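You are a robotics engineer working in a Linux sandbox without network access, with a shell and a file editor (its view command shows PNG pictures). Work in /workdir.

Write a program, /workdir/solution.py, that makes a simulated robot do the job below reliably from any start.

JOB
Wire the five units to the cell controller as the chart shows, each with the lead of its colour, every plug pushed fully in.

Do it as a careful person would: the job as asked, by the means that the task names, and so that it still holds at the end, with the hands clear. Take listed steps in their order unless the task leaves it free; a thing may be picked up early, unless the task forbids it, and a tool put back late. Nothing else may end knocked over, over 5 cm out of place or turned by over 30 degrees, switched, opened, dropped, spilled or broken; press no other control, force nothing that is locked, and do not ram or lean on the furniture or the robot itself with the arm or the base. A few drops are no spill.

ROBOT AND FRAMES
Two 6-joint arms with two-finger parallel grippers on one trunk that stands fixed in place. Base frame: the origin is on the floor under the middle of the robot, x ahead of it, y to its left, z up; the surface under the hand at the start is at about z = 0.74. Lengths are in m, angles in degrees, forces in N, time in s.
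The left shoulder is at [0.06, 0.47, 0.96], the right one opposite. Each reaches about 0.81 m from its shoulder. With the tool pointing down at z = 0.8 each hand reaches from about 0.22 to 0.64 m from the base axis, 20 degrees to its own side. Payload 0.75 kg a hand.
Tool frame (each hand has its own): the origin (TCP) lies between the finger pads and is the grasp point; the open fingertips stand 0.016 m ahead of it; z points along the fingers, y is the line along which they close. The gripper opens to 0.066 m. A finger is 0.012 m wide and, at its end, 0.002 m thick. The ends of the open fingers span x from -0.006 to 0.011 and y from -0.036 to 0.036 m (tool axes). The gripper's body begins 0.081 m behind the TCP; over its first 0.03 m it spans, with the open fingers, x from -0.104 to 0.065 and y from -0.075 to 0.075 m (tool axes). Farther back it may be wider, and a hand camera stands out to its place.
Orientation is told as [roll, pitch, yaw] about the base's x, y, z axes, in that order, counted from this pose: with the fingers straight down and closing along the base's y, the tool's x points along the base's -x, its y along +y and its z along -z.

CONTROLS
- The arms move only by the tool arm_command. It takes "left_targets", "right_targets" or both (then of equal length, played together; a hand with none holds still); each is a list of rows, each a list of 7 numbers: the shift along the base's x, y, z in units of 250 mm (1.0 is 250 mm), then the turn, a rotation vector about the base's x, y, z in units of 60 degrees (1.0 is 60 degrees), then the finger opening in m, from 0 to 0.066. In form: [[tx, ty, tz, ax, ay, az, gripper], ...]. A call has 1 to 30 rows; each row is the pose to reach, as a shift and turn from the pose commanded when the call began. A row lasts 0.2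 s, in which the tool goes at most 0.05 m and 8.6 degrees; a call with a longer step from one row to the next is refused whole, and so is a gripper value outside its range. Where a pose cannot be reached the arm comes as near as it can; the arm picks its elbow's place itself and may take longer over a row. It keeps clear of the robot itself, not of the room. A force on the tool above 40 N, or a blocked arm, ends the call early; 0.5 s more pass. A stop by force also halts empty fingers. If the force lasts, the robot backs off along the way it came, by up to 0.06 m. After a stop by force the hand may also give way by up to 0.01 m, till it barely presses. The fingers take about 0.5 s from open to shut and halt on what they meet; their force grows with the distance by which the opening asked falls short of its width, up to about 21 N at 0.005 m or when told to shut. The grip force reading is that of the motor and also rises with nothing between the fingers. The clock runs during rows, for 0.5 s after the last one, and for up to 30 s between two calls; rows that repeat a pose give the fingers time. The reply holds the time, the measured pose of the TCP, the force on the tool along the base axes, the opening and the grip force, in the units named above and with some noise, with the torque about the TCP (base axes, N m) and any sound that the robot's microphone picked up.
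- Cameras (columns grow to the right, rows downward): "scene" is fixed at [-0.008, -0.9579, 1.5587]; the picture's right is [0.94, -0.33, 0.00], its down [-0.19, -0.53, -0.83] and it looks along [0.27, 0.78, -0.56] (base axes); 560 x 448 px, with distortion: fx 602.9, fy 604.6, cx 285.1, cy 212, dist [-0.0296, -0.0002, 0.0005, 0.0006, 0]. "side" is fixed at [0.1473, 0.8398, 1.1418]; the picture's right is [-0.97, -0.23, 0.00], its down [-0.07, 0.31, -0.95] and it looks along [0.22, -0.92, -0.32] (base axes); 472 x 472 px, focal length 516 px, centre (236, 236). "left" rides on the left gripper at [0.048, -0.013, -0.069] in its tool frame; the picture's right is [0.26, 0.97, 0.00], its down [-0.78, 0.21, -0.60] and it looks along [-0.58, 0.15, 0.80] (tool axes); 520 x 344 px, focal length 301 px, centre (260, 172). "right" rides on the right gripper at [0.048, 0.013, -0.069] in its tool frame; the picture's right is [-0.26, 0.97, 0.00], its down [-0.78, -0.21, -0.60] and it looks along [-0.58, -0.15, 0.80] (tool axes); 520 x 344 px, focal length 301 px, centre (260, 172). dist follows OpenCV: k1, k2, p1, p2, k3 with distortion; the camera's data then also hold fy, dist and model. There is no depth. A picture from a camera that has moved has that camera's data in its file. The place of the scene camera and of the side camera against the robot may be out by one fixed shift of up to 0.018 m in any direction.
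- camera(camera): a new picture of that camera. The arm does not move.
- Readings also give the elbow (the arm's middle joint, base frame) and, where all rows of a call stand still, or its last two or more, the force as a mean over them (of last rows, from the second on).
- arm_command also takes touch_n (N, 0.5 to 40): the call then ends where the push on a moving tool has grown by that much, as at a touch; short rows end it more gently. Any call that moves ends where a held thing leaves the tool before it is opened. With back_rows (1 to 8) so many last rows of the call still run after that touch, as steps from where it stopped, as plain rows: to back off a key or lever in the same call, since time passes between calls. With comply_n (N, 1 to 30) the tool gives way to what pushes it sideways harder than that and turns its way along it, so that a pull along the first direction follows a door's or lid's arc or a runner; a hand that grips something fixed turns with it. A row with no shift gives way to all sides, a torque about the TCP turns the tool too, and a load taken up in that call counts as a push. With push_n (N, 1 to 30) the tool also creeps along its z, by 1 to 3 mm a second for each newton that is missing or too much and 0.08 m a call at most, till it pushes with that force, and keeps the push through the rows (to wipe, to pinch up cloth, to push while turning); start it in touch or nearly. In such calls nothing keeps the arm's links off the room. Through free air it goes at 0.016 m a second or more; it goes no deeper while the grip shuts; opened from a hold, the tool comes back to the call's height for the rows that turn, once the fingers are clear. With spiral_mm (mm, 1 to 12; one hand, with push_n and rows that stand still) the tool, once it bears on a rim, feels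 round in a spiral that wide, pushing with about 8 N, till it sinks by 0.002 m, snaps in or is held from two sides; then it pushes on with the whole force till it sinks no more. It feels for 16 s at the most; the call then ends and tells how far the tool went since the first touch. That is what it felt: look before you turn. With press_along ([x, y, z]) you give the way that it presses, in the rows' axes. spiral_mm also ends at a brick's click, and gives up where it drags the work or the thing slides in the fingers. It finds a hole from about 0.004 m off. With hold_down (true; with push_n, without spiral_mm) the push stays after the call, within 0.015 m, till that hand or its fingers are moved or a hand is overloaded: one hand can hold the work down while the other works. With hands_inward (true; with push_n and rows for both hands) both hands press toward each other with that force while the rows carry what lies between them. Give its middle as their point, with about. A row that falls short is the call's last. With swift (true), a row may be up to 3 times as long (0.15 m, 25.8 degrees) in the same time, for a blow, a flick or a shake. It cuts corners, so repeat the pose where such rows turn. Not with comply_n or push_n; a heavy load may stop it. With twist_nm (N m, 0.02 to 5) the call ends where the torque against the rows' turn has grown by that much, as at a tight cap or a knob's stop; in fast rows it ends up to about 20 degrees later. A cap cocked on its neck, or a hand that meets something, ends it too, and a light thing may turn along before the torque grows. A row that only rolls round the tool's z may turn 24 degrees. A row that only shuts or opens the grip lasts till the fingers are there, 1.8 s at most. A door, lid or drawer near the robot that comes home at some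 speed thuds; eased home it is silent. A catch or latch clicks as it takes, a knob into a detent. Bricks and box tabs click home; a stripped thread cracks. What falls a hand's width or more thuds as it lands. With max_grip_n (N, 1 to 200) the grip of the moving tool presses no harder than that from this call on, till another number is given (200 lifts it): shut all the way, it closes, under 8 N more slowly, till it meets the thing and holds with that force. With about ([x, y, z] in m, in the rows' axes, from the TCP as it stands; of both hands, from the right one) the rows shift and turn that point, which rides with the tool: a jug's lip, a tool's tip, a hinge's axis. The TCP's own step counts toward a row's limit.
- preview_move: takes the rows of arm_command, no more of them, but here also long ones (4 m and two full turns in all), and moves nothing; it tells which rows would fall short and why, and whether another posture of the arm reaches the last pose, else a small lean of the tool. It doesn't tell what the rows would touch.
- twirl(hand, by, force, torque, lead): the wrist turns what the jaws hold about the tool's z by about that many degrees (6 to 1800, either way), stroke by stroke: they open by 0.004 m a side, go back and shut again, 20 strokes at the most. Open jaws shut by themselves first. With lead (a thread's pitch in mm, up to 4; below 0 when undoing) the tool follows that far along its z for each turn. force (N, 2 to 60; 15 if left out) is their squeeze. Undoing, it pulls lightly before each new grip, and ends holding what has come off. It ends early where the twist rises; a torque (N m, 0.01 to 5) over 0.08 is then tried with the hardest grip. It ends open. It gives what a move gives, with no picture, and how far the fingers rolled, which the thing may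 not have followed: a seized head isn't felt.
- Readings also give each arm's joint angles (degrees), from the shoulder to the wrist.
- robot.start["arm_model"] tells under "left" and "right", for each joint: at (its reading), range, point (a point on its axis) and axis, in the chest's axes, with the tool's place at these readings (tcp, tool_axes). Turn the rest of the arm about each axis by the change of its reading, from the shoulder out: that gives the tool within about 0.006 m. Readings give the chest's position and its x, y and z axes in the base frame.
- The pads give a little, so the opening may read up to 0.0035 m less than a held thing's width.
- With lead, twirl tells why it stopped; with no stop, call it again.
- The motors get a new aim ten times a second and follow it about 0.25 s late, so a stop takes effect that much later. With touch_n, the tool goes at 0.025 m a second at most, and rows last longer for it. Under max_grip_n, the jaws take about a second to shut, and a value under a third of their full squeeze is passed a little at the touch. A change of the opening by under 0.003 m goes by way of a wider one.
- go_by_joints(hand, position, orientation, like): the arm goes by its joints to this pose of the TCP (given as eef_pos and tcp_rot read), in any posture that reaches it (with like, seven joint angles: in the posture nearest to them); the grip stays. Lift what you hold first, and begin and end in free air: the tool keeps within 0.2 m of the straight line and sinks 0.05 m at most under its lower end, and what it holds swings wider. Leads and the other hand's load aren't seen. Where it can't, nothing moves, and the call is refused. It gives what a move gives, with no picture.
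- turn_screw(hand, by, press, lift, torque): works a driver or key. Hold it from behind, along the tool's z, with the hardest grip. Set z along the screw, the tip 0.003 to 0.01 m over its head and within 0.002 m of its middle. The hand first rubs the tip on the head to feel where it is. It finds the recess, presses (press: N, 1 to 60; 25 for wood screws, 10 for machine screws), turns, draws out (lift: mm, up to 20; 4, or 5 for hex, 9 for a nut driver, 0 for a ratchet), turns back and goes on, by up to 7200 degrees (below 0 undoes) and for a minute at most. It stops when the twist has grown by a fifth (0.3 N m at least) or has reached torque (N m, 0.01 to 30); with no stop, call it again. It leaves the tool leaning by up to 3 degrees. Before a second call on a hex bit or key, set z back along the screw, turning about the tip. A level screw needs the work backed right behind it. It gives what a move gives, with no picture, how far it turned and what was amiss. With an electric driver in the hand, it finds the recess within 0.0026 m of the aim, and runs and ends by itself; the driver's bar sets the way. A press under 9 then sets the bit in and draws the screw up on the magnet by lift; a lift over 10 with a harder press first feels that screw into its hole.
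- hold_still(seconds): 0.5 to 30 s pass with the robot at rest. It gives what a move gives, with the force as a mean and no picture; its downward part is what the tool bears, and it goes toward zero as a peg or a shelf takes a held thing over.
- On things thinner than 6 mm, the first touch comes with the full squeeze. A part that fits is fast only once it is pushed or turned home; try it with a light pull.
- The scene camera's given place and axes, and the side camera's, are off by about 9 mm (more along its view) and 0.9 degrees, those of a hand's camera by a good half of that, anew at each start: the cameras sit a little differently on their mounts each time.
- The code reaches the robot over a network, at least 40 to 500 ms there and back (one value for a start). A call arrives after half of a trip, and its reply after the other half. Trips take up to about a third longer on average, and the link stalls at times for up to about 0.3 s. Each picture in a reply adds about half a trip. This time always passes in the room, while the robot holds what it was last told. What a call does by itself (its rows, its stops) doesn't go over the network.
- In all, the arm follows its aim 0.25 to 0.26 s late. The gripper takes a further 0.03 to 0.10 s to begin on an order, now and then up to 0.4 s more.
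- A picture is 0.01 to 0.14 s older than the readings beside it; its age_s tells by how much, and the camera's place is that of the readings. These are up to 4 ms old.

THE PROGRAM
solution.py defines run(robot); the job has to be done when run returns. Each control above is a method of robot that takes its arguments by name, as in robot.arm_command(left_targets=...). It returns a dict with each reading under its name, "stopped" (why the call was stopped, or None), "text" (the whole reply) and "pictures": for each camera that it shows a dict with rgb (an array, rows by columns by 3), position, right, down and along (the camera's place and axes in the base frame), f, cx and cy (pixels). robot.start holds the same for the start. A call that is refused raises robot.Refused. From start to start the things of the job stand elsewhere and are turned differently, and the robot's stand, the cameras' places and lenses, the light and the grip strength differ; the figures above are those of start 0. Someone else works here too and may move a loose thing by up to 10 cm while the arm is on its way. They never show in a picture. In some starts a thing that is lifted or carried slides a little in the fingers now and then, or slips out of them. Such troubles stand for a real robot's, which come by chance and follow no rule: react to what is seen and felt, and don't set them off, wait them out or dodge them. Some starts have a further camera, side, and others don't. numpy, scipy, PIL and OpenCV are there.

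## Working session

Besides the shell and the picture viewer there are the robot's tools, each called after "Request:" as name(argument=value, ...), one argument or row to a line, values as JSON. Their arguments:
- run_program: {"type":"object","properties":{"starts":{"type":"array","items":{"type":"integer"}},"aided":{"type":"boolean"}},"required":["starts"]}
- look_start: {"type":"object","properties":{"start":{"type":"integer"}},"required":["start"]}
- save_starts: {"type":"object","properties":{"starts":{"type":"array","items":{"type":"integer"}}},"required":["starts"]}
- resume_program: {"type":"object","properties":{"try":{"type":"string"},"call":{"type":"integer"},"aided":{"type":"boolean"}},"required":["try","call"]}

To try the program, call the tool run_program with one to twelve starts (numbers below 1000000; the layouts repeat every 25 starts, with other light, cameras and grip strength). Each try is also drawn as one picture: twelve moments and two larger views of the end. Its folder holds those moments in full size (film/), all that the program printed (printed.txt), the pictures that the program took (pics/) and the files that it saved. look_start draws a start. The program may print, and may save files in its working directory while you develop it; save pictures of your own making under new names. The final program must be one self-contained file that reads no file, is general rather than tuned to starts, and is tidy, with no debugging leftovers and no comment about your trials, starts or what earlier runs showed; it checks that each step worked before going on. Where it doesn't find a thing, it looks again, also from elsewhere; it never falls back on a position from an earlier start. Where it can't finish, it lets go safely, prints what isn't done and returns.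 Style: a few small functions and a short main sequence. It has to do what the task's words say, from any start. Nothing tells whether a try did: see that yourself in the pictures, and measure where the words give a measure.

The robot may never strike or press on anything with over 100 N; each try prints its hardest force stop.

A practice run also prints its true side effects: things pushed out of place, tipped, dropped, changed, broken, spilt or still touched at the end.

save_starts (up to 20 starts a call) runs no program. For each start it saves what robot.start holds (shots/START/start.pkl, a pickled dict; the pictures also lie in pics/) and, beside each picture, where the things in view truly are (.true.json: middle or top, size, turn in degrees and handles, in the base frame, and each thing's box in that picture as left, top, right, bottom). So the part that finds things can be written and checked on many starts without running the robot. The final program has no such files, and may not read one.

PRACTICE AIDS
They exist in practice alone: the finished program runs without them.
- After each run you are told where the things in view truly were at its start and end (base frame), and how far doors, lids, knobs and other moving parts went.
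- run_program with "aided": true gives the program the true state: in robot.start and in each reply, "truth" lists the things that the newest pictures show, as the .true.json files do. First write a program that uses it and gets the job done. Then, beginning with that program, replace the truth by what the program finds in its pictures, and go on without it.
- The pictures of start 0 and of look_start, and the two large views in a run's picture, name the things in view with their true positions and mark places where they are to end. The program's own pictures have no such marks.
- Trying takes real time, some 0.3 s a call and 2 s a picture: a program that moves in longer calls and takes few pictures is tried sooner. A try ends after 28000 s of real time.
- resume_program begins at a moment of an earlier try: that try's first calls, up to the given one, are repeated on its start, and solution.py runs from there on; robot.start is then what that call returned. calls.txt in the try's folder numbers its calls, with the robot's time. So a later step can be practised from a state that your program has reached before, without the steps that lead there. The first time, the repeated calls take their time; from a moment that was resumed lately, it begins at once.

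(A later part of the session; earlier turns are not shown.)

```bash
cd /workdir && cat src/a_geom.py src/b_view.py src/c_plug.py
```

```text
"""Wire five units to the cell controller as the chart shows.

All places are in the bench frame: its origin lies on the table under the middle
of the controller's front face, x points into that face, y to the left and z up.
Each arm learns where it stands in that frame from its own hand camera.
"""
from contextlib import suppress
from copy import copy
from functools import lru_cache
from itertools import pairwise, permutations, product

import cv2
import numpy as np
from numpy.linalg import inv, norm
from scipy.ndimage import gaussian_filter1d, label, median_filter
from scipy.spatial import KDTree
from scipy.spatial.transform import Rotation

MM = 0.001
DEG = np.pi / 180

# The equipment: middle and half width of each box, and the sockets from left to right.
UNITS = {"SUPPLY": 0.320, "STOP": 0.215, "DOOR": -0.200, "LAMP": -0.275, "HORN": -0.350}
PORTS = {"24 V": 0.125, "IN 1": 0.075, "IN 2": 0.025,
         "OUT 1": -0.025, "OUT 2": -0.075, "OUT 3": -0.125}
SOCKETS = {**UNITS, **PORTS}
ON_DARK = {*PORTS, "STOP"}
BOXES = [(0.320, 0.0446), (0.215, 0.0323), (0.0, 0.1493),
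         (-0.200, 0.0323), (-0.275, 0.0323), (-0.350, 0.0323)]
BOX_FOOT, BOX_TOP, BOX_FRONT, BOX_BACK = 0.0054, 0.0731, 0.0012, 0.0698
SOCKET_HEIGHT, HOLE_RADIUS, RING_RADIUS = 0.0417, 0.0033, 0.0074

# A plug, in its own frame: x points along the pin.
PLUG_HALF, PLUG_ROUNDING = 0.0075, 0.0033
PIN_TIP, PLUG_FRONT, PLUG_REAR, BOOT_END = 0.024, 0.014, -0.0151, -0.024
PIN_LENGTH = PIN_TIP - PLUG_FRONT
# The sheen on its rim makes a black plug look this much smaller.
BLACK_SIZE = np.diag([0.985, 0.97, 0.97, 1])

# A finger's outline from the hand camera, in the tool frame and from its pad outward.
FINGER = np.array([[17.9, 21.2, -30], [8.4, 1.85, 16], [7.5, 0, 16],
                   [-1.3, -0.1, 15.8], [-21.9, 5.6, -40]]) * MM

COLOURS = {"red": (1, -0.8, -0.2), "yellow": (0.3, 0.7, -1), "green": (-0.9, 1, -0.1),
           "blue": (-0.2, -0.8, 1), "black": (-1 / 3, -1 / 3, -1 / 3)}
HUES = {"red": 0, "yellow": 45, "green": 140, "blue": 220}


class Trouble(Exception):
    """A step did not work."""


# A fit to a picture that shows nothing of its model ends in one of the other errors.
FAULTS = (Trouble, ValueError, LookupError, cv2.error)


# ---------------------------------------------------------------- geometry

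def pose(place=(0, 0, 0), turn=(0, 0, 0)):
    """The 4 x 4 pose with this place and this rotation vector."""
    matrix = np.eye(4)
    matrix[:3, :3] = cv2.Rodrigues(np.array(turn, float))[0]
    matrix[:3, 3] = place
    return matrix


def flat_pose(x, y, z, yaw):
    return pose((x, y, z), (0, 0, yaw))


def yaw_of(frame):
    return np.arctan2(frame[1, 0], frame[0, 0])


def apply(frame, points):
    return np.asarray(points) @ frame[:3, :3].T + frame[:3, 3]


def gap(goal, start):
    """Shift and rotation vector that lead from one pose to another."""
    turn = Rotation.from_matrix(goal[:3, :3] @ start[:3, :3].T).as_rotvec()
    return np.r_[goal[:3, 3] - start[:3, 3], turn]


def shifted(frame, step):
    """The pose moved by a shift and turned about its own origin, along the outer axes."""
    moved = pose(frame[:3, 3] + step[:3], step[3:] if len(step) > 3 else (0, 0, 0))
    moved[:3, :3] = moved[:3, :3] @ frame[:3, :3]
    return moved


def circle(x, radius, count=16):
    angles = np.linspace(0, 2 * np.pi, count, endpoint=False)
    return np.c_[np.full(count, x), radius * np.cos(angles), radius * np.sin(angles)]


def line_marks(start, end, count):
    """Points along a line, each with the line's direction."""
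    start, end = np.array(start), np.array(end)
    points = start + np.linspace(0.1, 0.9, count)[:, None] * (end - start)
    return np.c_[points, np.tile((end - start) / norm(end - start), (count, 1))]


def block(xs, ys, zs):
    return np.stack(np.meshgrid(xs, ys, zs, indexing="ij"), -1).reshape(-1, 3)


def plug_parts():
    """Points on the rounded body and on the boot of a plug."""
    ball = np.vstack([circle(np.sin(a), np.cos(a), 12) for a in np.linspace(-1.5, 1.5, 9) + 0.02])
    core = np.where(ball > 0, (PLUG_FRONT, PLUG_HALF, PLUG_HALF), (PLUG_REAR, -PLUG_HALF, -PLUG_HALF))
    body = core + PLUG_ROUNDING * (ball - np.where(ball > 0, 1, -1))
    return body, np.vstack([circle(PLUG_REAR, 0.0044), circle(BOOT_END, 0.0029)])


PLUG_PARTS = plug_parts()
PLUG_AND_TAIL = np.vstack([PLUG_PARTS[0], block(np.arange(-0.06, -0.02, 0.004), [0], [0])])
ON_TOP = block(np.linspace(-0.012, 0.011, 12), np.linspace(-0.005, 0.005, 6), [PLUG_HALF])
BESIDE = block(np.linspace(-0.015, -0.003, 7), [-0.0095, 0.0095], np.linspace(-0.006, 0.002, 5))
FAR_DOUBT = (0.004, 0.004, 0.0005, DEG, DEG, 8 * DEG)
LYING_DOUBT = (0.002, 0.002, 0.0005, DEG, DEG, 3 * DEG)
TILTED_DOUBT = (0.002, 0.002, 0.0012, 8 * DEG, 5 * DEG, 4 * DEG)
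HELD_DOUBT = (0.0015, 0.0007, 0.0015, 1.5 * DEG, 3 * DEG, 1.5 * DEG)
SEATED_DOUBT = (0.005, 0.0005, 0.0005, 10 * DEG, 2 * DEG, 2 * DEG)


# ---------------------------------------------------------------- pictures

class View:
    """A hand camera's picture, with the camera's pose in the bench frame."""

    def __init__(self, picture, white):
        self.rgb = (picture["rgb"] / white).astype(np.float32)
        self.hue, saturation, self.bright = cv2.split(
            cv2.cvtColor(cv2.GaussianBlur(self.rgb, (0, 0), 0.8), cv2.COLOR_RGB2HSV))
        self.tint = saturation * self.bright / (self.bright + 0.1)
        self.focal = picture["f"]
        self.centre = np.array([picture["cx"], picture["cy"]]) - 0.5
        self.clear = np.ones(self.rgb.shape[:2], np.float32)
        self.camera = np.eye(4)
        self.seen = []

    def pixels(self, points, frame=None):
        """Where points show; frame leads from their frame to the camera's."""
        local = apply(inv(self.camera) if frame is None else frame, points)
        return local[..., :2] / np.maximum(local[..., 2:], 0.005) * self.focal + self.centre

    def matrix(self):
        """The 3 x 4 matrix that projects points of the bench frame."""
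        return np.c_[np.diag([self.focal, self.focal, 1])[:, :2], np.r_[self.centre, 1]] @ inv(self.camera)[:3]

    def normals(self, marks, frame):
        points, along = marks[:, :3], marks[:, 3:]
        step = self.pixels(points + 1e-4 * along, frame) - self.pixels(points, frame)
        return step[:, ::-1] * (1, -1) / (norm(step, axis=1)[:, None] + 1e-9)

    def tone(self, colour):
        """An image that is high on a lead of this colour, evened out for shade."""
        return self.rgb @ np.float32(COLOURS[colour]) / (cv2.blur(self.bright, (31, 31)) + 0.15)

    @lru_cache(maxsize=10)
    def likeness(self, colour):
        """How much each pixel looks like a lead of this colour, from 0 to 1."""
        size = int(0.04 * self.focal / max(self.camera[2, 3], 0.09))
        if colour == "black":
            around = cv2.morphologyEx(self.bright, cv2.MORPH_CLOSE, np.ones((size, size), np.uint8))
            return ramp(self.bright / (around + 0.02), 0.72, 0.52) * ramp(self.tint, 0.3, 0.2)
        chroma = self.tint * (self.bright + 0.1) * (abs((self.hue - HUES[colour] + 180) % 360 - 180) < 26)
        peak = cv2.dilate(chroma, np.ones((size // 4, size // 4), np.uint8))
        return ramp(chroma / (peak + 0.01), 0.3, 0.55) * ramp(self.tint, 0.12, 0.22)

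    def others(self, colour, among=COLOURS):
        """How much each pixel looks like a lead of another colour."""
        images = [self.likeness(name) for name in among if name != colour]
        return np.max(images, 0) * (ramp(self.tint, 0.22, 0.3) if colour == "black" else 1)

    @lru_cache(maxsize=2)
    def covered(self, colour):
        """Where other coloured leads show, also where their colour blends with this one."""
        own, others, patch = self.likeness(colour), self.others(colour, HUES), np.ones((7, 7))
        blend = cv2.morphologyEx(np.maximum(own, others), cv2.MORPH_CLOSE, patch) - own
        return np.maximum(others, np.minimum(blend, cv2.dilate(others, patch, iterations=2)))


def camera_pose(picture):
    axes = np.transpose([picture[key] for key in ("right", "down", "along")])
    return pose(picture["position"], Rotation.from_matrix(axes).as_rotvec())


def ramp(values, low, high):
    return np.clip((values - low) / (high - low), 0, 1)


def sample(image, pixels):
    """Values of an image at pixels; zero outside it."""
    grid = np.clip(pixels, -1e4, 1e4).astype(np.float32).reshape(len(pixels), -1, 2)
    values = cv2.remap(image, grid, None, cv2.INTER_LINEAR)
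    return values.reshape(pixels.shape[:-1] + image.shape[2:])


def paint(image, pixels, value, margin=0):
    """Fill the convex hull of these pixels."""
    hull = cv2.convexHull(np.round(np.clip(pixels, -3000, 3000) * 8).astype(np.int32))
    cv2.fillConvexPoly(image, hull, value, shift=3)
    if margin:
        cv2.polylines(image, [hull], True, value, 2 * margin, shift=3)


def edge_offsets(view, image, pixels, normals, reach, falling):
    """Distance along each normal to the strongest edge, and how far to trust it."""
    steps = np.arange(-reach - 1.5, reach + 1.6, 0.5)
    line = pixels[:, None] + normals[:, None] * steps[:, None]
    slope = gaussian_filter1d(sample(image, line), 1.5, axis=1, order=1)
    strength = -slope if falling else norm(slope, axis=2)
    strength = strength * (sample(view.clear, line) > 0.99)
    before, top, after = strength[:, :-2], strength[:, 1:-1], strength[:, 2:]
    peaks = top * (top >= before) * (top >= after) * (np.minimum(before, after) > 0)
    best = (peaks * (1 - 0.4 * (steps[1:-1] / (reach + 0.5)) ** 2)).argmax(1)
    before, top, after = (values[np.arange(len(best)), best] for values in (before, peaks, after))
    offsets = steps[best + 1] + 0.25 * (before - after) / np.minimum(before - 2 * top + after, -1e-6)
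    return np.where(top > 0, offsets, 0), ramp(top, 0.008, 0.028)


def refine(view, frame_of, state, prior, cover, matches):
    """Robust least squares: move the state till model points lie on what was matched to them.

    matches holds the points, and for each a direction in the picture, the matched
    distance along it, a weight and the miss (pixels) beyond which it counts little.
    """
    points, normals, distances, weights, scale = matches

    def misses(x):
        return (view.pixels(points, frame_of(x)) * normals).sum(1) - distances

    miss, stiffness = misses(state), inv(cover)
    slopes = np.array([misses(state + 1e-6 * d) - miss for d in np.eye(len(state))]).T / 1e-6
    step = np.zeros(len(state))
    for widen in (4, 2, 1, 1):
        trust = weights / (1 + ((miss + slopes @ step) / (scale * widen)) ** 2) ** 2
        known = stiffness + slopes.T @ (slopes * trust[:, None])
        step = -np.linalg.solve(known, slopes.T @ (trust * miss) + stiffness @ (state - prior))
    return state + step, inv(known), trust


def fit_edges(view, image, outline, frame_of, state, prior, cover, reaches):
    """Fit a model's outline to a picture's edges; gives state, covariance and each point's fit."""
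    for reach in reaches:
        frame = frame_of(state)
        points, normals, weights = outline(frame)
        pixels = view.pixels(points, frame)
        offsets, found = edge_offsets(view, image, pixels, normals, reach, image.ndim == 2)
        distances = (pixels * normals).sum(1) + offsets
        matches = (points, normals, distances, weights * found, 0.4 + reach / 3)
        state, left, trust = refine(view, frame_of, state, prior, cover, matches)
    return state, left, np.sqrt(trust / weights)[sample(view.clear, pixels) > 0.99]


def best_guess(score, state, spread, rounds=5, count=300):
    """Random search around a state, narrowing in on the highest score."""
    random = np.random.default_rng(0)
    state, spread = np.array(state, float), np.array(spread, float)
    for _ in range(rounds):
        tries = np.vstack([state, state + spread * random.uniform(-1, 1, (count, len(state)))])
        scores = [score(x) for x in tries]
        state, spread = tries[np.argmax(scores)], spread / 2
    return state, max(scores)


def contrast(view, image, points, outward, frame, step):
    """How much higher the image is just inside an outline than just outside it."""
    sides = view.pixels(points, frame) + step * outward * np.array([-1, 1])[:, None, None]
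    inside, outside = sample(image, sides)
    return (np.clip(inside - outside, -0.5, 0.5) * sample(view.clear, sides).min(0)).mean()


# ---------------------------------------------------------------- fingers

def finger_points(opening):
    return [(FINGER + (0, opening / 2, 0)) * (1, side, 1) for side in (1, -1)]


def fit_mount(view, mount, opening):
    """Correct the camera's pose on the hand by the outline of the open fingers."""
    marks = []
    for points, order in zip(finger_points(opening), (-1, 1)):
        for index, count in ((0, 16), (2, 6), (3, 16)):
            marks.append(line_marks(*points[index:index + 2][::order], count))
    marks = np.vstack(marks)
    dark = -np.log(view.rgb.mean(2) + 0.15)
    blurred = cv2.GaussianBlur(dark, (0, 0), 2.5)
    outward = view.normals(marks, inv(mount))

    def frame_of(x):
        return inv(shifted(mount, x))

    shift = best_guess(lambda x: contrast(view, blurred, marks[:, :3], outward, frame_of(x), 5),
                       np.zeros(3), [0.016] * 3, count=1000)[0]
    state, _, fit = fit_edges(
        view, -view.rgb.mean(2), lambda frame: (marks[:, :3], view.normals(marks, frame), 1.0), frame_of,
        np.r_[shift, 0, 0, 0], np.zeros(6), np.diag([0.008] * 3 + [0.3 * DEG] * 3) ** 2, (6, 4, 2, 2))
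    return shifted(mount, state), fit.mean()


def hide_fingers(view, mount, opening):
    for points, side in zip(finger_points(opening), (1, -1)):
        root = np.array([[0.024, 0.010, -0.045], [0.03, 0.05, -0.045], [-0.03, 0.008, -0.06], [-0.03, 0.05, -0.06]])
        root = (root + (0, opening / 2, 0)) * (1, side, 1)
        paint(view.clear, view.pixels(points, inv(mount)), 0, 2)
        paint(view.clear, view.pixels(np.vstack([points[[0, 4]], root]), inv(mount)), 0, 2)


# ---------------------------------------------------------------- equipment

def socket_place(name):
    return np.array([0, SOCKETS[name], SOCKET_HEIGHT])


def equipment_marks(sockets, eye):
    """Points on the rings of these sockets and on the boxes' edges, with weights."""
    marks, weights = [], []
    for name in sockets:
        for x, radius in ((-0.0003, HOLE_RADIUS), (0, RING_RADIUS)):
            ring = circle(x, radius)
            marks.append(np.c_[ring + socket_place(name), np.cross((1, 0, 0), ring) / radius])
            weights += [1.0 if radius == HOLE_RADIUS or name in ON_DARK else 0.2] * len(ring)
    for middle, half in BOXES:
        left, right, count = middle + half, middle - half, int(half / 0.005)
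        lines = [((x, left, BOX_TOP), (x, right, BOX_TOP), count) for x in (BOX_FRONT, BOX_BACK)]
        lines += [((BOX_FRONT, y, BOX_FOOT), (BOX_FRONT, y, BOX_TOP), 6) for y in (left, right)]
< truncated lines 330-359 >
...   spread = np.sqrt(np.maximum(squares - total ** 2 / disc.sum(), 0.05 ** 2 * disc.sum()))
    match = cv2.matchTemplate(patch, pattern, cv2.TM_CCORR) / spread / norm(pattern)
    match *= clear > 0.93 * disc.sum()
    row, column = np.unravel_index(match.argmax(), match.shape)
    return pixels[row + half, column + half] if match.max() > 0.84 else None


def guess_bench(view):
    """Rough x, y and yaw of the equipment in the frame of the view's camera pose."""
    dark, yellow = ramp(view.bright, 0.62, 0.42) * ramp(view.tint, 0.3, 0.2), view.likeness("yellow")
    maps = np.dstack([dark, yellow, 1 - np.maximum(dark, yellow)]) - 0.5
    maps = cv2.GaussianBlur(maps * view.clear[..., None], (0, 0), 2)
    ys = np.arange(-0.38, 0.37, 0.01)
    top = block([0.01, 0.03, 0.055], ys, [BOX_TOP])
    points = np.vstack([top, block([0], ys, [0.015, 0.028]), block([-0.012, 0.13], ys, [0])])
    kind = np.where(abs(points[:, 1]) < 0.15, 0, np.where(abs(points[:, 1] - UNITS["STOP"]) < 0.033, 1, 2))
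    kind[points[:, 2] == 0] = 2
    wanted = np.eye(3)[kind] * (1, 3, 0.5)

    def score(x):
        return (sample(maps, view.pixels(apply(flat_pose(x[0], x[1], 0, x[2]), points))) * wanted).sum()

    return best_guess(score, np.zeros(3), (0.09, 0.16, 7 * DEG), count=1500)[0]


def fit_equipment(view, camera_of, state, cover, sockets):
    """Update an arm's calibration by the sockets and boxes in its picture."""
    def frame_of(x):
        return inv(camera_of(x))

    prior, view.camera = state, camera_of(state)
    tries = np.random.default_rng(0).multivariate_normal(state, cover, 30)
    frames = [view.camera @ frame_of(x) for x in tries]
    found, sure = {}, []
    for name in sockets:
        place = socket_place(name)
        doubt = np.std([apply(frame, place) for frame in frames], 0).max()
        pixel = find_socket(view, name, np.clip(4 * doubt, 0.008, 0.02))
        if pixel is not None:
            found[name] = pixel
        elif doubt < 0.0012:
            sure.append(name)
    view.seen = list(found)
    if found:
        points = np.repeat([socket_place(name) for name in found], 2, 0)
        matches = (points, np.tile(np.eye(2), (len(found), 1)), np.ravel(list(found.values())), 1.0, 8)
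        for _ in range(3):
            state = refine(view, frame_of, state, prior, cover, matches)[0]
    if found or sure or view.camera[2, 3] > 0.2:
        marks, weights = equipment_marks(view.seen + sure, view.camera[:3, 3])
        state, cover, _ = fit_edges(
            view, view.rgb, lambda frame: (marks[:, :3], view.normals(marks, frame), weights),
            frame_of, state, prior, cover, (4, 3, 2, 2))
    view.camera = camera_of(state)
    return state, cover


# ---------------------------------------------------------------- plugs

# Rolls and dips (degrees) at which a plug may rest on the table.
SLANTS = [(15, 0), (-15, 0), (35, 0), (-35, 0)] + [(roll, dip) for dip in (22, 40, 58) for roll in (0, 30, -30)]


def plug_outline(view, frame):
    """Points on a plug's outline as the camera sees it, their outward normals and weights."""
    hulls = [cv2.convexHull(np.float32(view.pixels(part, frame)), returnPoints=False)[:, 0] for part in PLUG_PARTS]
    points, normals = [], []
    for index, part in enumerate(PLUG_PARTS):
        corners = part[np.r_[hulls[index], hulls[index][0]]]
        pixels = view.pixels(corners, frame)
        lengths = np.r_[0, np.cumsum(norm(np.diff(pixels, axis=0), axis=1))]
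        other = np.float32(view.pixels(PLUG_PARTS[1 - index][hulls[1 - index]], frame))
        for length in np.linspace(0, lengths[-1], (64, 24)[index], endpoint=False):
            k = np.searchsorted(lengths, length, "right") - 1
            share = (length - lengths[k]) / (lengths[k + 1] - lengths[k])
            along = (pixels[k + 1] - pixels[k]) / (lengths[k + 1] - lengths[k])
            point = corners[k] + share * (corners[k + 1] - corners[k])
            covered = cv2.pointPolygonTest(other, tuple(map(float, view.pixels(point, frame))), True) > -1
            if not covered and point[0] > BOOT_END + 0.001:
                points.append(point)
                normals.append((along[1], -along[0]))
    points = np.array(points)
    return points, np.array(normals), np.where(points[:, 0] < PLUG_REAR, 0.5, 1.0)


def hide_plug(view, plug):
    for part in PLUG_PARTS:
        paint(view.clear, view.pixels(apply(plug, part)), 0, 3)


def fit_plug(view, colour, guess, doubt):
    """A plug's pose from its outline near a guess, and the share of the outline that fits.

    doubt tells how far the guess may be off, along and about the plug's own axes.
    """
    size = BLACK_SIZE if colour == "black" else np.eye(4)

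    def frame_of(x):
        return inv(view.camera) @ guess @ pose(x[:3], x[3:]) @ size

    state, _, fit = fit_edges(
        view, view.tone(colour), lambda frame: plug_outline(view, frame), frame_of,
        np.zeros(6), np.zeros(6), np.diag(np.square(doubt)), (4, 3, 2, 2))
    return guess @ pose(state[:3], state[3:]), fit.sum() / max(len(fit), 30)


def track_plug(view, colour, guess, doubt, spread):
    """As fit_plug, but it also searches within spread, in case the plug has moved."""
    frame = inv(view.camera) @ guess
    points, outward, _ = plug_outline(view, frame)
    step = np.clip(0.0012 * view.focal / norm(frame[:3, 3]), 2, 4)
    image = cv2.GaussianBlur(view.tone(colour), (0, 0), step / 2)
    x = best_guess(lambda x: contrast(view, image, points, outward, frame @ pose(x[:3], x[3:]), step),
                   np.zeros(6), spread, count=250)[0]
    near, far = (fit_plug(view, colour, start, doubt) for start in (guess, guess @ pose(x[:3], x[3:])))
    return far if far[1] > near[1] + 0.06 else near


def without_others(view, colour):
    """The same picture with the other coloured leads marked as not clear."""
    view = copy(view)
    view.clear = view.clear * (cv2.dilate(view.covered(colour), np.ones((3, 3))) < 0.5)
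    return view


def resting(plug, roll, dip):
    """The pose of a plug at this place that touches the table, rolled about its pin and nose down by dip."""
    plug = levelled(plug) @ pose(turn=(0, dip, 0)) @ pose(turn=(roll, 0, 0))
    corners = np.vstack([block([PLUG_REAR, PLUG_FRONT], *[[-PLUG_HALF, PLUG_HALF]] * 2), circle(PIN_TIP, 0.002)])
    return shifted(plug, (0, 0, -apply(plug, corners)[:, 2].min()))


def track_lying(view, colour, guess, reach):
    """As track_plug, for a plug on the table: its lead may hold it aslant, and other leads may cross it."""
    view = without_others(view, colour)
    spread = (reach, reach, 0, 0, 0, 20 * reach)
    best = track_plug(view, colour, levelled(guess), LYING_DOUBT, spread)
    for roll, dip in np.radians(SLANTS):
        if best[1] < (0.62 if dip else 0.75):
            plug = track_plug(view, colour, resting(guess, roll, dip), LYING_DOUBT, spread)[0]
            plug, fit = fit_plug(view, colour, plug, TILTED_DOUBT)
            best = max(best, (plug, fit - (0.12 if dip else 0.05)), key=lambda item: item[1])
    return best


def leads_at(view, colour, plug, points):
    """How much another lead shows at each of these points of a plug's frame."""
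    return sample(view.others(colour) * cv2.erode(view.clear, np.ones((7, 7))), view.pixels(apply(plug, points)))


def before_table(view, xs, zs):
    """Whether the camera sees points with these x and z against the open table, and not against the equipment."""
    eye = view.camera[:3, 3]
    return eye[0] + (xs - eye[0]) * eye[2] / (eye[2] - zs) < -0.003


def onto_lead(view, colour, spot):
    """A pose from follow_lead, moved sideways onto the lead as this view shows it."""
    points = block(np.linspace(-0.006, 0.006, 5), np.linspace(-0.012, 0.012, 25), [-0.005])
    shown = sample(view.likeness(colour) * view.clear, view.pixels(apply(spot, points)))
    return spot @ pose((0, shown @ points[:, 1] / (shown.sum() + 0.5), 0))


def follow_lead(view, colour, plug, count):
    """Poses every 6 mm along a lying plug's lead, heading toward the plug, and how plainly it shows at each."""
    image = np.maximum(view.likeness(colour) * view.clear, 0.4 * np.maximum(view.covered(colour), 1 - view.clear))
    point, heading, frames, scores = apply(plug, (PLUG_REAR, 0, -0.003)), yaw_of(plug), [], []
    for index in range(count):
        turns = np.radians(np.arange(-40, 41, 5) if index else [0])
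        ways = -np.c_[np.cos(heading + turns), np.sin(heading + turns), 0 * turns]
        along = sample(image, view.pixels(point + ways[:, None] * np.arange(0.004, 0.017, 0.002)[:, None])).mean(1)
        best = (along - 0.3 * turns ** 2).argmax()
        if along[best] < 0.3 or point[0] > -0.012:
            break
        point, heading = point + 0.006 * ways[best], heading + turns[best]
        frames.append(flat_pose(*point[:2], PLUG_HALF, heading))
        scores.append(along[best])
    return frames, scores


def lead_path(view, colour, plugs, other):
    """Points along a lying lead, and how much of its colour shows at each, by a measure blind to the other colour."""
    there, back = ([plug, *follow_lead(view, colour, plug, 39)[0]] for plug in plugs)
    path = np.array([spot[:3, 3] for spot in there + back[::-1]]) - (0, 0, 0.003)
    path = np.linspace(path[:-1], path[1:], 5, endpoint=False, axis=1).reshape(-1, 3)
    if colour == "black":
        return path, np.full(len(path), 0.68)
    across = np.cross(gaussian_filter1d(path, 4, axis=0, order=1), (0, 0, 1))
    across = across[:, None] / (norm(across, axis=1)[:, None, None] + 1e-9) * np.linspace(-0.004, 0.004, 17)[:, None]
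    blind = HUES.get(other, HUES[colour] + 90)
    weights = np.sin(np.radians(np.array([0, 120, 240]) - blind)) * np.sin(np.radians(HUES[colour] - blind))
    shown = sample(view.rgb @ np.float32(weights), view.pixels(path[:, None] + across)).max(1)
    return path, shown / np.maximum(median_filter(shown, 81, mode="nearest"), 0.01)


def unbroken(lead, other, index):
    """How well a lead keeps its colour all through its crossing with the other one at this index."""
    path, shown = lead
    stretches = label(KDTree(other[0]).query(path)[0] < 0.005)[0]
    return shown[stretches == stretches[index]].min()


def twist_of(view, *leads):
    """The half turns that two lying leads, each given as (colour, plugs), make about each other.

    Each crossing counts 1 or -1, by the way in which the upper lead passes over the lower.
    None if two crossings are so tight that neither lead shows as the upper one.
    """
    one, other = (lead_path(view, *lead, mate[0]) for lead, mate in permutations(leads))
    twist, unclear = 0, []
    for i, j in zip(*np.nonzero(norm(one[0][:-1, None] - other[0][:-1], axis=2) < 0.005)):
        (a, b), (c, d) = one[0][i:i + 2], other[0][j:j + 2]
        turn = np.cross(b - a, d - c)[2]
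        shares = np.cross(c - a, [d - c, b - a])[:, 2] / (turn + 1e-15)
        if shares.min() >= 0 and shares.max() < 1:
            kept = unbroken(one, other, i), unbroken(other, one, j)
            twist += np.sign(turn * (kept[0] - kept[1]))
            unclear += [a] if max(kept) < 0.85 else []
    return None if any(norm(a - b) < 0.03 for a, b in pairwise(unclear)) else twist


def end_for_end(plug):
    return plug @ flat_pose(PLUG_FRONT + PLUG_REAR, 0, 0, np.pi)


def right_way_round(view, colour, plug):
    """Whether a lying plug's lead leaves it at the rear, as far as the picture tells."""
    rear, front = (sum(follow_lead(view, colour, way, 6)[1]) for way in (plug, end_for_end(plug)))
    return front < rear + 1.4


def lying_plugs(view, colour, least):
    """The plugs of a colour that lie on the table in this view and score more than least, as (pose, score)."""
    signs = (np.maximum(2 * view.likeness(colour), 1.2 * view.covered(colour)) - 1) * view.clear
    xs, ys = np.arange(-0.4, 0.05, MM), np.arange(-0.56, 0.56, MM)
    ground = view.matrix() @ np.array([[0, MM, xs[0]], [MM, 0, ys[0]], [0, 0, PLUG_HALF], [0, 0, 1]])
    plan = cv2.warpPerspective(signs, ground, (len(ys), len(xs)), flags=cv2.WARP_INVERSE_MAP | cv2.INTER_LINEAR)
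    plan[~before_table(view, xs, PLUG_HALF)] = 0
    blobs = cv2.blur(plan, (11, 11)) - 0.7 * np.maximum(cv2.blur(plan, (61, 61)) + 0.3, 0)
    blobs[-50:] = blobs[:50] = blobs[:, -50:] = blobs[:, :50] = -1
    plugs = []
    for _ in range(4):
        row, column = np.unravel_index(blobs.argmax(), blobs.shape)
        if blobs[row, column] < least:
            break
        patch = plan[row - 50:row + 51, column - 50:column + 51]
        plug, score = match_plug(view, patch, np.array([xs[row], ys[column], PLUG_HALF]))
        cv2.circle(blobs, (int(column), int(row)), 14, -1, -1)
        whole = sample(view.clear, view.pixels(apply(plug, block([-0.03, -0.015, 0, 0.018], [-0.01, 0, 0.01], [0]))))
        if score > least and whole.mean() > 0.8 and all(norm(gap(plug, other)[:3]) > 0.013 for other, _ in plugs):
            plug = plug if right_way_round(view, colour, plug) else end_for_end(plug)
            plug, fit = track_plug(without_others(view, colour), colour, plug, FAR_DOUBT, (0.006, 0, 0, 0, 0, 0))
            plugs.append((levelled(plug), min(score, fit - 0.08)))
    return [(plug, score) for plug, score in plugs if score > least]


def levelled(plug):
    return flat_pose(*plug[:2, 3], PLUG_HALF, yaw_of(plug))


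def dip_of(plug):
    return np.arcsin(-plug[2, 0])


def upright(plug):
    """A lying plug's pose as the fingers take it: not rolled, and level unless it hangs nose down."""
    frame = shifted(levelled(plug), (0, 0, max(plug[2, 3] - PLUG_HALF - 0.001, 0)))
    return frame @ pose(turn=(0, dip_of(plug) * (dip_of(plug) > 15 * DEG), 0))


def match_plug(view, patch, middle):
    """The best pose of a plug in a patch of a plan view of the table, and its score."""
    eye, best = view.camera[:3, 3], (None, -np.inf)
    lead = np.vstack([circle(BOOT_END, 0.002), circle(BOOT_END - 0.008, 0.002)])
    for yaw in np.arange(0, 360, 7.5) * DEG:
        shape = np.zeros((71, 71), np.float32)
        for part in (*PLUG_PARTS, lead):
            rays = apply(flat_pose(*middle, yaw), part) - eye
            flat = eye + rays * (middle[2] - eye[2]) / rays[:, 2:] - middle
            paint(shape, flat[:, 1::-1] / MM + 35, 1)
        rim = cv2.dilate(shape, np.ones((9, 9))) - shape
        scores = cv2.matchTemplate(patch, (shape - 0.3 * rim) / (shape + 0.3 * rim).sum(), cv2.TM_CCORR)
        if scores.max() > best[1]:
            row, column = np.unravel_index(scores.argmax(), scores.shape)
            best = flat_pose(*middle + np.array([row - 15, column - 15, 0]) * MM, yaw), scores.max()
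    return best


def lead_points(view, colour):
    """Points on the table, in front of the equipment, that have a lead's colour."""
    points = block(np.arange(-0.35, -0.01, 0.003), np.arange(-0.45, 0.45, 0.003), [0.003])
    pixels = view.pixels(points).reshape(-1, 300, 2)
    return points[sample(view.likeness(colour) * view.clear, pixels).ravel() > 0.4]
```

```bash
cd /workdir && cat src/d_chart.py src/e_arm.py src/f_plan.py
```

```text
# ---------------------------------------------------------------- chart

# The sheet leans back; on it, y runs to the left of its middle and z up from its lower edge.
CHART_LEAN = 25 * DEG
BAND_HALF, BAND_FOOT, BAND_TOP = 0.193, 0.188, 0.258
UNIT_COLUMNS = dict(zip(UNITS, np.linspace(0.158, -0.158, len(UNITS))))
PORT_COLUMNS = dict(zip(PORTS, np.linspace(0.157, -0.157, len(PORTS))))
LINE_HEIGHTS = (0.121, 0.128, 0.178, 0.182)


def find_chart(view):
    """The sheet's pose, by its dark band and its yellow field."""
    def sheet_at(x):
        return flat_pose(x[0], x[1], 0, x[2]) @ pose(turn=(0, CHART_LEAN, 0))

    dark, yellow = ramp(view.bright, 0.75, 0.5) * ramp(view.tint, 0.3, 0.2), view.likeness("yellow")
    maps = np.dstack([dark, yellow, 1 - np.maximum(dark, yellow)]) - 0.5
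    maps = cv2.GaussianBlur(maps * view.clear[..., None], (0, 0), 2)
    points = block([0], np.linspace(-0.203, 0.203, 30), [0.065, 0.09, 0.108, 0.135, 0.178, 0.195, 0.21, 0.25, 0.265])
    band = (abs(points[:, 1]) < BAND_HALF) & (points[:, 2] > BAND_FOOT) & (points[:, 2] < BAND_TOP)
    field = (abs(points[:, 1] - UNIT_COLUMNS["STOP"]) < 0.035) & (points[:, 2] < 0.115)
    wanted = np.c_[band, 3 * field, ~band & ~field]
    guess = sheet_at(best_guess(lambda x: (sample(maps, view.pixels(apply(sheet_at(x), points))) * wanted).sum(),
                                (0.125, 0, 0), (0.09, 0.28, 16 * DEG), count=2000)[0])
    corners = block([0], [BAND_HALF, -BAND_HALF], [BAND_FOOT, BAND_TOP])[[0, 1, 3, 2, 0]]
    marks = np.vstack([line_marks(*corners[k:k + 2], count) for k, count in enumerate((12, 24, 12, 24))])
    state = fit_edges(
        view, -view.bright, lambda frame: (marks[:, :3], view.normals(marks, frame), 1.0),
        lambda x: inv(view.camera) @ guess @ pose(x[:3], x[3:]), np.zeros(6), np.zeros(6),
        np.diag([0.01, 0.01, 0.006, 2 * DEG, 2 * DEG, 4 * DEG]) ** 2, (6, 4, 2, 2))[0]
    return guess @ pose(state[:3], state[3:])


def drawn_line(view, sheet, unit, port):
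    """How plainly the chart joins a unit to a port, and the colour along that way against the paper's."""
    heights = np.linspace(LINE_HEIGHTS[0], LINE_HEIGHTS[-1], 40)
    ys = np.interp(heights, LINE_HEIGHTS, np.repeat([UNIT_COLUMNS[unit], PORT_COLUMNS[port]], 2))
    around = block([0], *[np.linspace(-0.003, 0.003, 3)] * 2)
    pixels = view.pixels(apply(sheet, np.c_[0 * ys, ys, heights][:, None] + around))
    paper = sample(view.rgb, view.pixels(apply(sheet, block([0], np.linspace(-0.18, 0.18, 20), heights[::4]))))
    ink = sample(view.rgb, pixels) / np.percentile(paper, 70, axis=0)
    strength = (1 - ink.min(2)) * (sample(view.clear, pixels) > 0.99)
    return np.percentile(strength.max(1), 15), np.median(ink[np.arange(len(ink)), strength.argmax(1)], 0)


def chart_wiring(view, sheet):
    """The colour of the lead for each socket that the chart uses; None unless all lines are plain."""
    ports, inks = [], []
    for unit in UNITS:
        lines = {port: drawn_line(view, sheet, unit, port) for port in PORTS}
        port, second = sorted(lines, key=lambda name: -lines[name][0])[:2]
        if lines[port][0] < 0.15 + max(lines[second][0], 0.1) or port in ports:
            return None
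        ports.append(port)
        inks.append(lines[port][1])
    colours = max(permutations(COLOURS), key=lambda names: np.vdot(inks, [COLOURS[name] for name in names]))
    return dict(zip([*UNITS, *ports], 2 * colours))


# ---------------------------------------------------------------- arms

JOINTS = [0, 1, 3, 4, 5, 6]
FINGERS_DOWN = pose(turn=(0, np.pi, 0))
# Half the width of the band in which a joint's friction holds it against its motor.
FRICTION = np.array([0.12, 1.08, 0.3, 0.15, 0.2, 0.03]) * DEG
EASY_JOINTS = np.radians([45, 30, 80, 0, 60, 45])
STIFFNESS = np.array([200, 130, 400, 50, 130, 10])
# An arm's calibration: the bench's x, y, z and yaw, six joint offsets, the hand's shift and turn.
FIRST_GUESS = np.r_[0.52, 0, 0.74, 0, np.zeros(12)]
FIRST_DOUBT = np.r_[0.012, 0.012, 0.003, 3 * DEG, np.array([1, 1, 1, 2.5, 2, 2.5]) * DEG, [0.002] * 3, [0.5 * DEG] * 3]
DRIFT_PER_METRE = np.r_[np.zeros(4), [0.2 * DEG] * 6, [0.002] * 3, [0.5 * DEG] * 3]


class Arm:
    """One arm with its hand camera."""

    def __init__(self, robot, name, sounds):
        start, model = robot.start, robot.start["arm_model"][name]
        self.robot, self.name, self.sounds = robot, name, sounds
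        self.side = 1 if name == "left" else -1
        chest = np.array(start["chest position"])
        self.zero = np.radians(model["at"])[JOINTS]
        self.range = np.radians(model["range"])[JOINTS]
        self.pivots = np.array(model["point"])[JOINTS] + chest
        self.axes = np.array(model["axis"])[JOINTS]
        self.axes /= norm(self.axes, axis=1)[:, None]
        self.rest = pose(model["tcp"] + chest, Rotation.from_matrix(np.transpose(model["tool_axes"])).as_rotvec())
        self.state, self.cover = FIRST_GUESS.copy(), np.diag(FIRST_DOUBT ** 2)
        self.read(start)
        self.command, self.slack = self.chain(self.joints)[0], np.zeros(6)
        self.opening = self.width
        picture = start["pictures"][name]
        self.white = np.median(picture["rgb"][:70, 150:370].reshape(-1, 3), 0)
        self.given_mount = inv(self.command) @ camera_pose(picture)
        self.mount = fit_mount(View(picture, self.white), self.given_mount, self.width)[0]
        self.looked_from, self.held = self.tool(), None

    def chain(self, joints):
        """The tool's pose in the base frame by the arm's model, and its Jacobian."""
        frame, axes, pivots = np.eye(4), [], []
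        for axis, pivot, angle in zip(self.axes, self.pivots, joints - self.zero):
            axes.append(frame[:3, :3] @ axis)
            pivots.append(apply(frame, pivot))
            turn = pose(turn=axis * angle)
            turn[:3, 3] = pivot - turn[:3, :3] @ pivot
            frame = frame @ turn
        frame = frame @ self.rest
        return frame, np.c_[np.cross(axes, frame[:3, 3] - pivots), axes].T

    def solve(self, goal, joints):
        """Joint angles near the given ones at which the model gives this pose; and the miss."""
        weights = np.array([1, 1, 1, 0.2, 0.2, 0.2])
        for _ in range(40):
            frame, jacobian = self.chain(joints)
            miss, jacobian = gap(goal, frame) * weights, jacobian * weights[:, None]
            step = np.linalg.solve(jacobian.T @ jacobian + 1e-4 * np.eye(6), jacobian.T @ miss)
            joints = np.clip(joints + step / max(1, abs(step).max() / 0.3), *self.range.T)
            if norm(miss) < 2e-5:
                break
        return joints, norm(miss)

    def tool(self, state=None):
        """The tool's true pose in the bench frame."""
        x = self.state if state is None else state
        return inv(flat_pose(*x[:4])) @ self.chain(self.joints + x[4:10])[0] @ pose(x[10:13], x[13:])

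    def joints_for(self, goal, near):
        x = self.state
        joints, miss = self.solve(flat_pose(*x[:4]) @ goal @ inv(pose(x[10:13], x[13:])), near + x[4:10])
        return joints - x[4:10], miss

    def strain(self, goal):
        """How awkward a pose is for the arm: stretched, or with a straight wrist. Infinite if out of reach."""
        joints, miss = self.joints_for(goal, EASY_JOINTS)
        elbow, roll, wrist = np.degrees(joints[2:5])
        if miss > 0.001 or elbow < 38 or wrist < 12:
            return np.inf
        return (max(65 - elbow, 0) / 15) ** 2 + (max(30 - wrist, 0) / 10) ** 2 + (roll / 90) ** 4

    def way_round(self, start, end):
        """For a long turn of the wrist, a pose halfway that keeps it within its range; else none."""
        joints = self.joints_for(end, EASY_JOINTS)[0]
        if abs(joints - self.joints)[-1] < 120 * DEG:
            return []
        middle = inv(flat_pose(*self.state[:4])) @ self.chain((joints + self.joints) / 2)[0]
        middle[:3, 3] = (start[:3, 3] + end[:3, 3]) / 2
        return [middle]

    def in_base(self, frame):
        """Where the origin of a pose lies in the base frame."""
        return apply(flat_pose(*self.state[:4]), frame[:3, 3])

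    def stretch(self, frame):
        """A quick estimate of the strain, by the distance from the shoulder."""
        return (max(norm((self.in_base(frame) - self.pivots[1])[:2]) - 0.56, 0) / 0.05) ** 2

    def read(self, reply):
        turn = Rotation.from_euler("xyz", reply[self.name + "_tcp_rot"], degrees=True).as_rotvec()
        reading = pose(reply[self.name + "_eef_pos"], turn) @ FINGERS_DOWN
        self.joints = self.solve(reading, np.radians(reply[self.name + "_joint angles"])[JOINTS])[0]
        self.width, self.force = reply[self.name + "_width"], np.array(reply[self.name + "_force"])

    def call(self, control, **arguments):
        """Use one of the robot's controls, and note what was heard."""
        try:
            reply = control(**arguments)
        except self.robot.Refused as refusal:
            raise Trouble(refusal) from refusal
        self.sounds += str(reply.get("heard") or "").replace(",", " ").split()
        return reply

    def send(self, commands, **options):
        """Play a list of commanded poses; False if the robot stopped early."""
        rows, last = [], self.command
        for command in commands:
            step = gap(command, last)
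            parts = int(max(norm(step[:3]) / 0.048, norm(step[3:]) / (8.2 * DEG))) + 1
            rows += [shifted(last, step * (k + 1) / parts) for k in range(parts)]
            last = command
        while rows:
            batch, rows = rows[:30], rows[30:]
            steps = [gap(row, self.command) / ([0.25] * 3 + [60 * DEG] * 3) for row in batch]
            targets = [[*map(float, step), float(self.opening)] for step in steps]
            reply = self.call(self.robot.arm_command, **{self.name + "_targets": targets}, **options)
            self.read(reply)
            self.command = batch[-1]
            if reply["stopped"]:
                self.command = self.chain(self.joints)[0]
                return False
        return True

    def move(self, *goals, pace=0.025, push=None):
        """Go through these poses on straight lines, leading each joint by its friction.

        In contact, push is the force toward the equipment that the joints are also led by.
        """
        path, last = [self.joints], self.tool()
        for goal in goals:
            step = gap(goal, last)
            parts = int(max(norm(step[:3]) / pace, norm(step[3:]) / (6 * DEG))) + 1
            for k in range(parts):
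                path.append(self.joints_for(shifted(last, step * (k + 1) / parts), path[-1])[0])
            last = goal
        ways = np.clip(np.diff(path, axis=0) * parts / (0.06 * DEG), -1, 1)
        aims = path[1:] + self.slack + ways * FRICTION
        if push:
            aims += push * self.chain(path[-1])[1][0] / STIFFNESS
        done = self.send([self.chain(aim)[0] for aim in aims] + [self.chain(aims[-1])[0]])
        if done and push is None:
            lead, went = aims[-1] - self.joints, self.joints - path[0]
            sliding = (abs(went) > 0.1 * DEG) & (abs(ways[-1]) == 1)
            slack = np.where(sliding, lead - ways[-1] * FRICTION, np.clip(self.slack, lead - FRICTION, lead + FRICTION))
            self.slack = self.slack + (slack - self.slack) * (1 if norm(went) > 8 * DEG else 0.7)
        return done

    def settle(self, goal, tolerance):
        """Go slowly to a pose in free air, and once more if the tool comes to rest off it."""
        for _ in range(2):
            if norm(gap(goal, self.tool())[:3]) > tolerance:
                self.move(goal, pace=0.006)

    def grip(self, opening, force=200):
        self.opening = opening
        self.send([self.command] * 2, max_grip_n=force)

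    def view(self):
        """A new picture, with the fingers and what they hold marked as not clear."""
        picture = self.call(self.robot.camera, camera=self.name)["pictures"][self.name]
        self.joints = self.solve(camera_pose(picture) @ inv(self.given_mount), self.joints)[0]
        view = View(picture, self.white)
        view.camera = self.tool() @ self.mount
        hide_fingers(view, self.mount, self.width)
        if self.held is not None:
            hide_plug(view, self.tool() @ self.held)
        return view

    def show_plugs(self, view):
        """The same picture with only the fingers marked as not clear."""
        view.clear[:] = 1
        hide_fingers(view, self.mount, self.width)
        return view

    def locate(self, view, sockets):
        """Update the calibration by the boxes and these free sockets in a new picture."""
        step = gap(self.tool(), self.looked_from)
        self.cover = self.cover + np.diag(DRIFT_PER_METRE ** 2) * (0.01 + norm(step[:3]) + 0.2 * norm(step[3:]))
        self.state, self.cover = fit_equipment(
            view, lambda x: self.tool(x) @ self.mount, self.state, self.cover, sockets)
        self.looked_from = self.tool()


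# ---------------------------------------------------------------- planning

SNUG, PINCH, NARROW, OPEN, WIDE = 0.0175, 0.02, 0.026, 0.032, 0.066
PITCHES = np.array([17, 24, 30, 36]) * DEG
ROLLS = np.array([0, 10, -10, 20, -20, 30, -30]) * DEG
STEEP_PITCHES = np.array([-22, -10, 0, 10]) * DEG
EASY_PITCH, TOO_HARD = 24 * DEG, 8
# Down at the table, a hand's camera has to stay so far ahead in the base frame to clear the robot's body.
BODY_FRONT = 0.23
EQUIPMENT = [((0, -0.39, 0), (0.3, 0.37, BOX_TOP)), ((0.012, -0.39, 0), (0.3, 0.37, 0.1))]
CLEAR_OF_PLUG = pose((0.008, 0, -0.035))


def grasp(pitch):
    """The tool's pose in a lying plug's frame, leaning back from the pin by pitch."""
    tool = pose(turn=(0, -pitch, 0)) @ FINGERS_DOWN
    tips = apply(tool, FINGER[[1, 3]])
    return shifted(tool, np.array([0.003 - tips[:, 0].mean(), 0, 0.0018 - PLUG_HALF - tips[:, 2].min()]))


def seat(socket, roll=0.0, depth=PIN_LENGTH):
    """The pose of a plug whose pin is so deep in a socket."""
    return pose(socket_place(socket) + (depth - PIN_TIP, 0, 0), (roll, 0, 0))


def tip_in(socket, plug):
    """Where a plug's tip is from the mouth of a socket: its depth, and its miss to the left and up."""
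    return apply(plug, (PIN_TIP, 0, 0)) - socket_place(socket)


def room_of(socket):
    """The box that a plug in this socket takes up."""
    return socket_place(socket) - (0.045, 0.008, 0.008), socket_place(socket) + 0.008


def hand_points():
    """Points on the open fingers and on the underside of the gripper's body."""
    points = [block(np.linspace(-0.104, 0.065, 5), np.linspace(-0.075, 0.075, 5), [-0.081])]
    for back in np.linspace(0, 0.096, 13):
        xs, ys = (-0.0013 - 0.37 * back, 0.0084 + 0.21 * back), OPEN / 2 + np.array([0, 0.002 + 0.42 * back])
        points.append(block(xs, np.r_[ys, ys.mean(), -ys, -ys.mean()], [0.016 - back]))
    return np.vstack(points)


def clearance(tool, boxes):
    """The least distance of the open hand from these boxes."""
    points = apply(tool, hand_points())
    return min(np.maximum(low - points, points - high).max(1).min() for low, high in boxes)


def pick_cost(arm, plug, pitch, filled):
    tool = plug @ grasp(pitch)
    room = clearance(tool, EQUIPMENT + [room_of(socket) for socket in filled])
    if room < 0.003:
        return np.inf
    behind = BODY_FRONT - arm.in_base(tool @ CLEAR_OF_PLUG @ arm.mount)[0]
    tight = (max(0.007 - room, 0) / 0.003) ** 2 + (max(behind + 0.01, 0) / 0.008) ** 2
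    return arm.strain(tool) + tight + ((pitch - EASY_PITCH) / (15 * DEG)) ** 2


def best_roll(arm, socket, pitch):
    """The easiest roll about the pin for plugging in, as (cost, roll)."""
    return min((arm.strain(seat(socket, roll) @ grasp(pitch)) + (roll / (25 * DEG)) ** 2, roll) for roll in ROLLS)


def aimed(arm, eye, target, above):
    """The tool's pose with its camera at eye (base frame), seeing the target so far above the picture's middle."""
    eye = apply(inv(flat_pose(*arm.state[:4])), np.multiply(eye, (1, arm.side, 1)))
    along = (target - eye) / norm(target - eye)
    down = np.cross(along, (0, 1, 0)) / np.hypot(along[0], along[2])
    turn = Rotation.from_matrix(np.c_[np.cross(down, along), down, along]).as_rotvec()
    return pose(eye, turn) @ pose(turn=(-above, 0, 0)) @ inv(arm.mount)


# ---------------------------------------------------------------- order of work
#
# A carried plug takes its lead over all the leads that it passes, and a plug that
# is taken out from inside another lead's loop hooks that lead. So a lead is only
# wired when no other plug lies between its sockets: those are parked first.

KEEP_OFF, APART, LEEWAY, TABLE_HALF = 0.05, 0.055, 0.02, 0.47
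EASY_SPAN, LONGEST_SPAN, ARM_OVERLAP, STOP_X, MOST_MOVES = 0.36, 0.42, 0.09, -0.17, 5


def lane_cost(plug, socket):
    """How badly a lying plug would be covered by a plug in this socket and by its lead."""
    x, y = plug[0, 3], plug[1, 3] - SOCKETS[socket]
    under_lead = min(max((0.035 - abs(y)) / 0.023, 0), 1) * min(max((x + 0.18) / 0.08, 0), 1)
    under_plug = x - 0.015 * plug[0, 0] > -0.066 and abs(y - 0.015 * plug[1, 0]) < 0.046
    return 2 * under_lead + 6 * under_plug


def overlap(one, other):
    """How far two ranges of y overlap; below zero if they lie apart."""
    return min(max(one), max(other)) - max(min(one), min(other))


def gaps_between(ranges):
    """The stretches of the table that keep off all these ranges of y and have room for a lead."""
    low = -TABLE_HALF
    for start, end in sorted(map(sorted, ranges)) + [(TABLE_HALF + KEEP_OFF, 0)]:
        if start - KEEP_OFF - low > APART - LEEWAY / 2:
            yield low, start - KEEP_OFF
        low = max(low, end + KEEP_OFF)


class Plan:
    """An order of the leads, and the moves that follow from it; middle is the y straight ahead of the robot.

    The methods are given plugs, the lying plug for each empty socket, and moved, the sockets of all moves so far.
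    """

    def __init__(self, wiring, order, middle):
        self.wiring, self.middle = wiring, middle
        self.ends = {colour: sorted((name for name in wiring if wiring[name] == colour), key=SOCKETS.get)
                     for colour in order}

    def places(self, colour, plugs=()):
        """The y of a lead's right and left plug; without lying plugs, that of its sockets."""
        return [plugs[name][1, 3] if name in plugs else SOCKETS[name] for name in self.ends[colour]]

    def waiting(self, plugs):
        return [colour for colour, names in self.ends.items() if any(name in plugs for name in names)]

    def in_lane(self, colour, plug):
        return any(lane_cost(plug, socket) > 1 for socket in self.ends[colour])

    def covers(self, colour, other, plugs):
        """Whether a lead, once wired, would lie on another one that still waits."""
        return (overlap(self.places(colour), self.places(other, plugs)) > LEEWAY - KEEP_OFF
                or any(self.in_lane(colour, plugs[name]) for name in self.ends[other] if name in plugs))

    def parking(self, colour, plugs):
        """Where a lead's plugs can wait, off the other lying leads and off those that are wired before it."""
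        waiting, (right, left) = self.waiting(plugs), self.places(colour, plugs)
        taken = [self.places(other, plugs) for other in waiting if other != colour]
        taken += [self.places(other) for other in waiting[:waiting.index(colour)]]
        sockets, options = self.places(colour), []
        for low, high in gaps_between(taken):
            stays = [-LEEWAY < y - low - APART * end < high - low - APART + LEEWAY
                     for end, y in enumerate((right, left))]
            to_right = right if stays[0] else min(max(sockets[0], low), (left if stays[1] else high) - APART)
            to_left = left if stays[1] else min(max(sockets[1], to_right + APART), high)
            if all(stay or name in plugs for stay, name in zip(stays, self.ends[colour])):
                goals = [to_right, to_left]
                options.append((abs(np.subtract(goals, [sockets, (right, left)])).sum(), goals))
        return min(options, default=(0, [right, left]))[1]

    def step(self, colour, plugs, goals, end):
        """How good it is to move a lead's right (0) or left (1) plug toward its goal now, and to which y it can go."""
        (name, mate), places = np.roll(self.ends[colour], end), self.places(colour, plugs)
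        start, goal, anchor, side = places[end], goals[end], places[1 - end], 2 * end - 1
        way = np.sign(goal - start)
        one_arm = min(way * (self.middle - start), way * (goal - self.middle)) < ARM_OVERLAP
        covers_mate = goal == SOCKETS[name] and mate in plugs and lane_cost(plugs[mate], name) > 1
        if one_arm and APART - LEEWAY < side * (goal - anchor) < EASY_SPAN and not covers_mate:
            return 1 - abs(goal - start), goal
        far_enough = way * max(way * goals[1 - end] + APART, way * self.middle - ARM_OVERLAP / 2)
        limits = [anchor + side * LONGEST_SPAN, far_enough] if way == side else [anchor + side * APART]
        stop = way * min(way * y for y in limits + [goal if one_arm else self.middle + way * ARM_OVERLAP])
        return way * (stop - start), stop

    def next_move(self, plugs, moved):
        """The socket whose plug is moved next, and the y near which it is laid down; None to plug it in."""
        due, *others = self.waiting(plugs)
        begun = [self.wiring[name] for name in moved]
        others = [colour for colour in others if [colour] == begun[-1:]] + [
            colour for colour in others if self.covers(due, colour, plugs)
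            and not (due in begun and overlap(self.places(due, plugs), self.places(colour, plugs)) > 0)]
        for colour in others + [due]:
            goals = self.places(due) if colour == due else self.parking(colour, plugs)
            steps = [(*self.step(colour, plugs, goals, end), name) for end, name in enumerate(self.ends[colour])
                     if name in plugs
                     and (colour == due or goals[end] != plugs[name][1, 3] or self.in_lane(due, plugs[name]))]
            if steps:
                _, y, socket = max(steps)
                return socket, None if y == SOCKETS[socket] or moved.count(socket) >= MOST_MOVES else y

    def effort(self, plugs, moved=(), first=None):
        """The number of moves, from a first one if given; more for each lead carried or wired over waiting plugs."""
        lying, moved, cost = dict(plugs), list(moved), 0
        while lying:
            socket, stop = first or self.next_move(lying, moved)
            first, moved, colour = None, moved + [socket], self.wiring[socket]
            way = lying.pop(socket)[1, 3], SOCKETS[socket] if stop is None else stop
            cost += 1 + np.ptp(way) + sum(min(way) < plug[1, 3] < max(way) for plug in lying.values()) / 2
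            if stop is not None:
                lying[socket] = flat_pose(STOP_X, stop, PLUG_HALF, 0)
                cost += abs(stop) > max(np.abs([*SOCKETS.values()]))
            elif colour not in self.waiting(lying):
                cost += 10 * sum(self.covers(colour, other, lying) for other in self.waiting(lying))
        return cost


def best_plan(wiring, plugs, middle):
    return min((Plan(wiring, order, middle) for order in permutations(COLOURS)), key=lambda plan: plan.effort(plugs))
```

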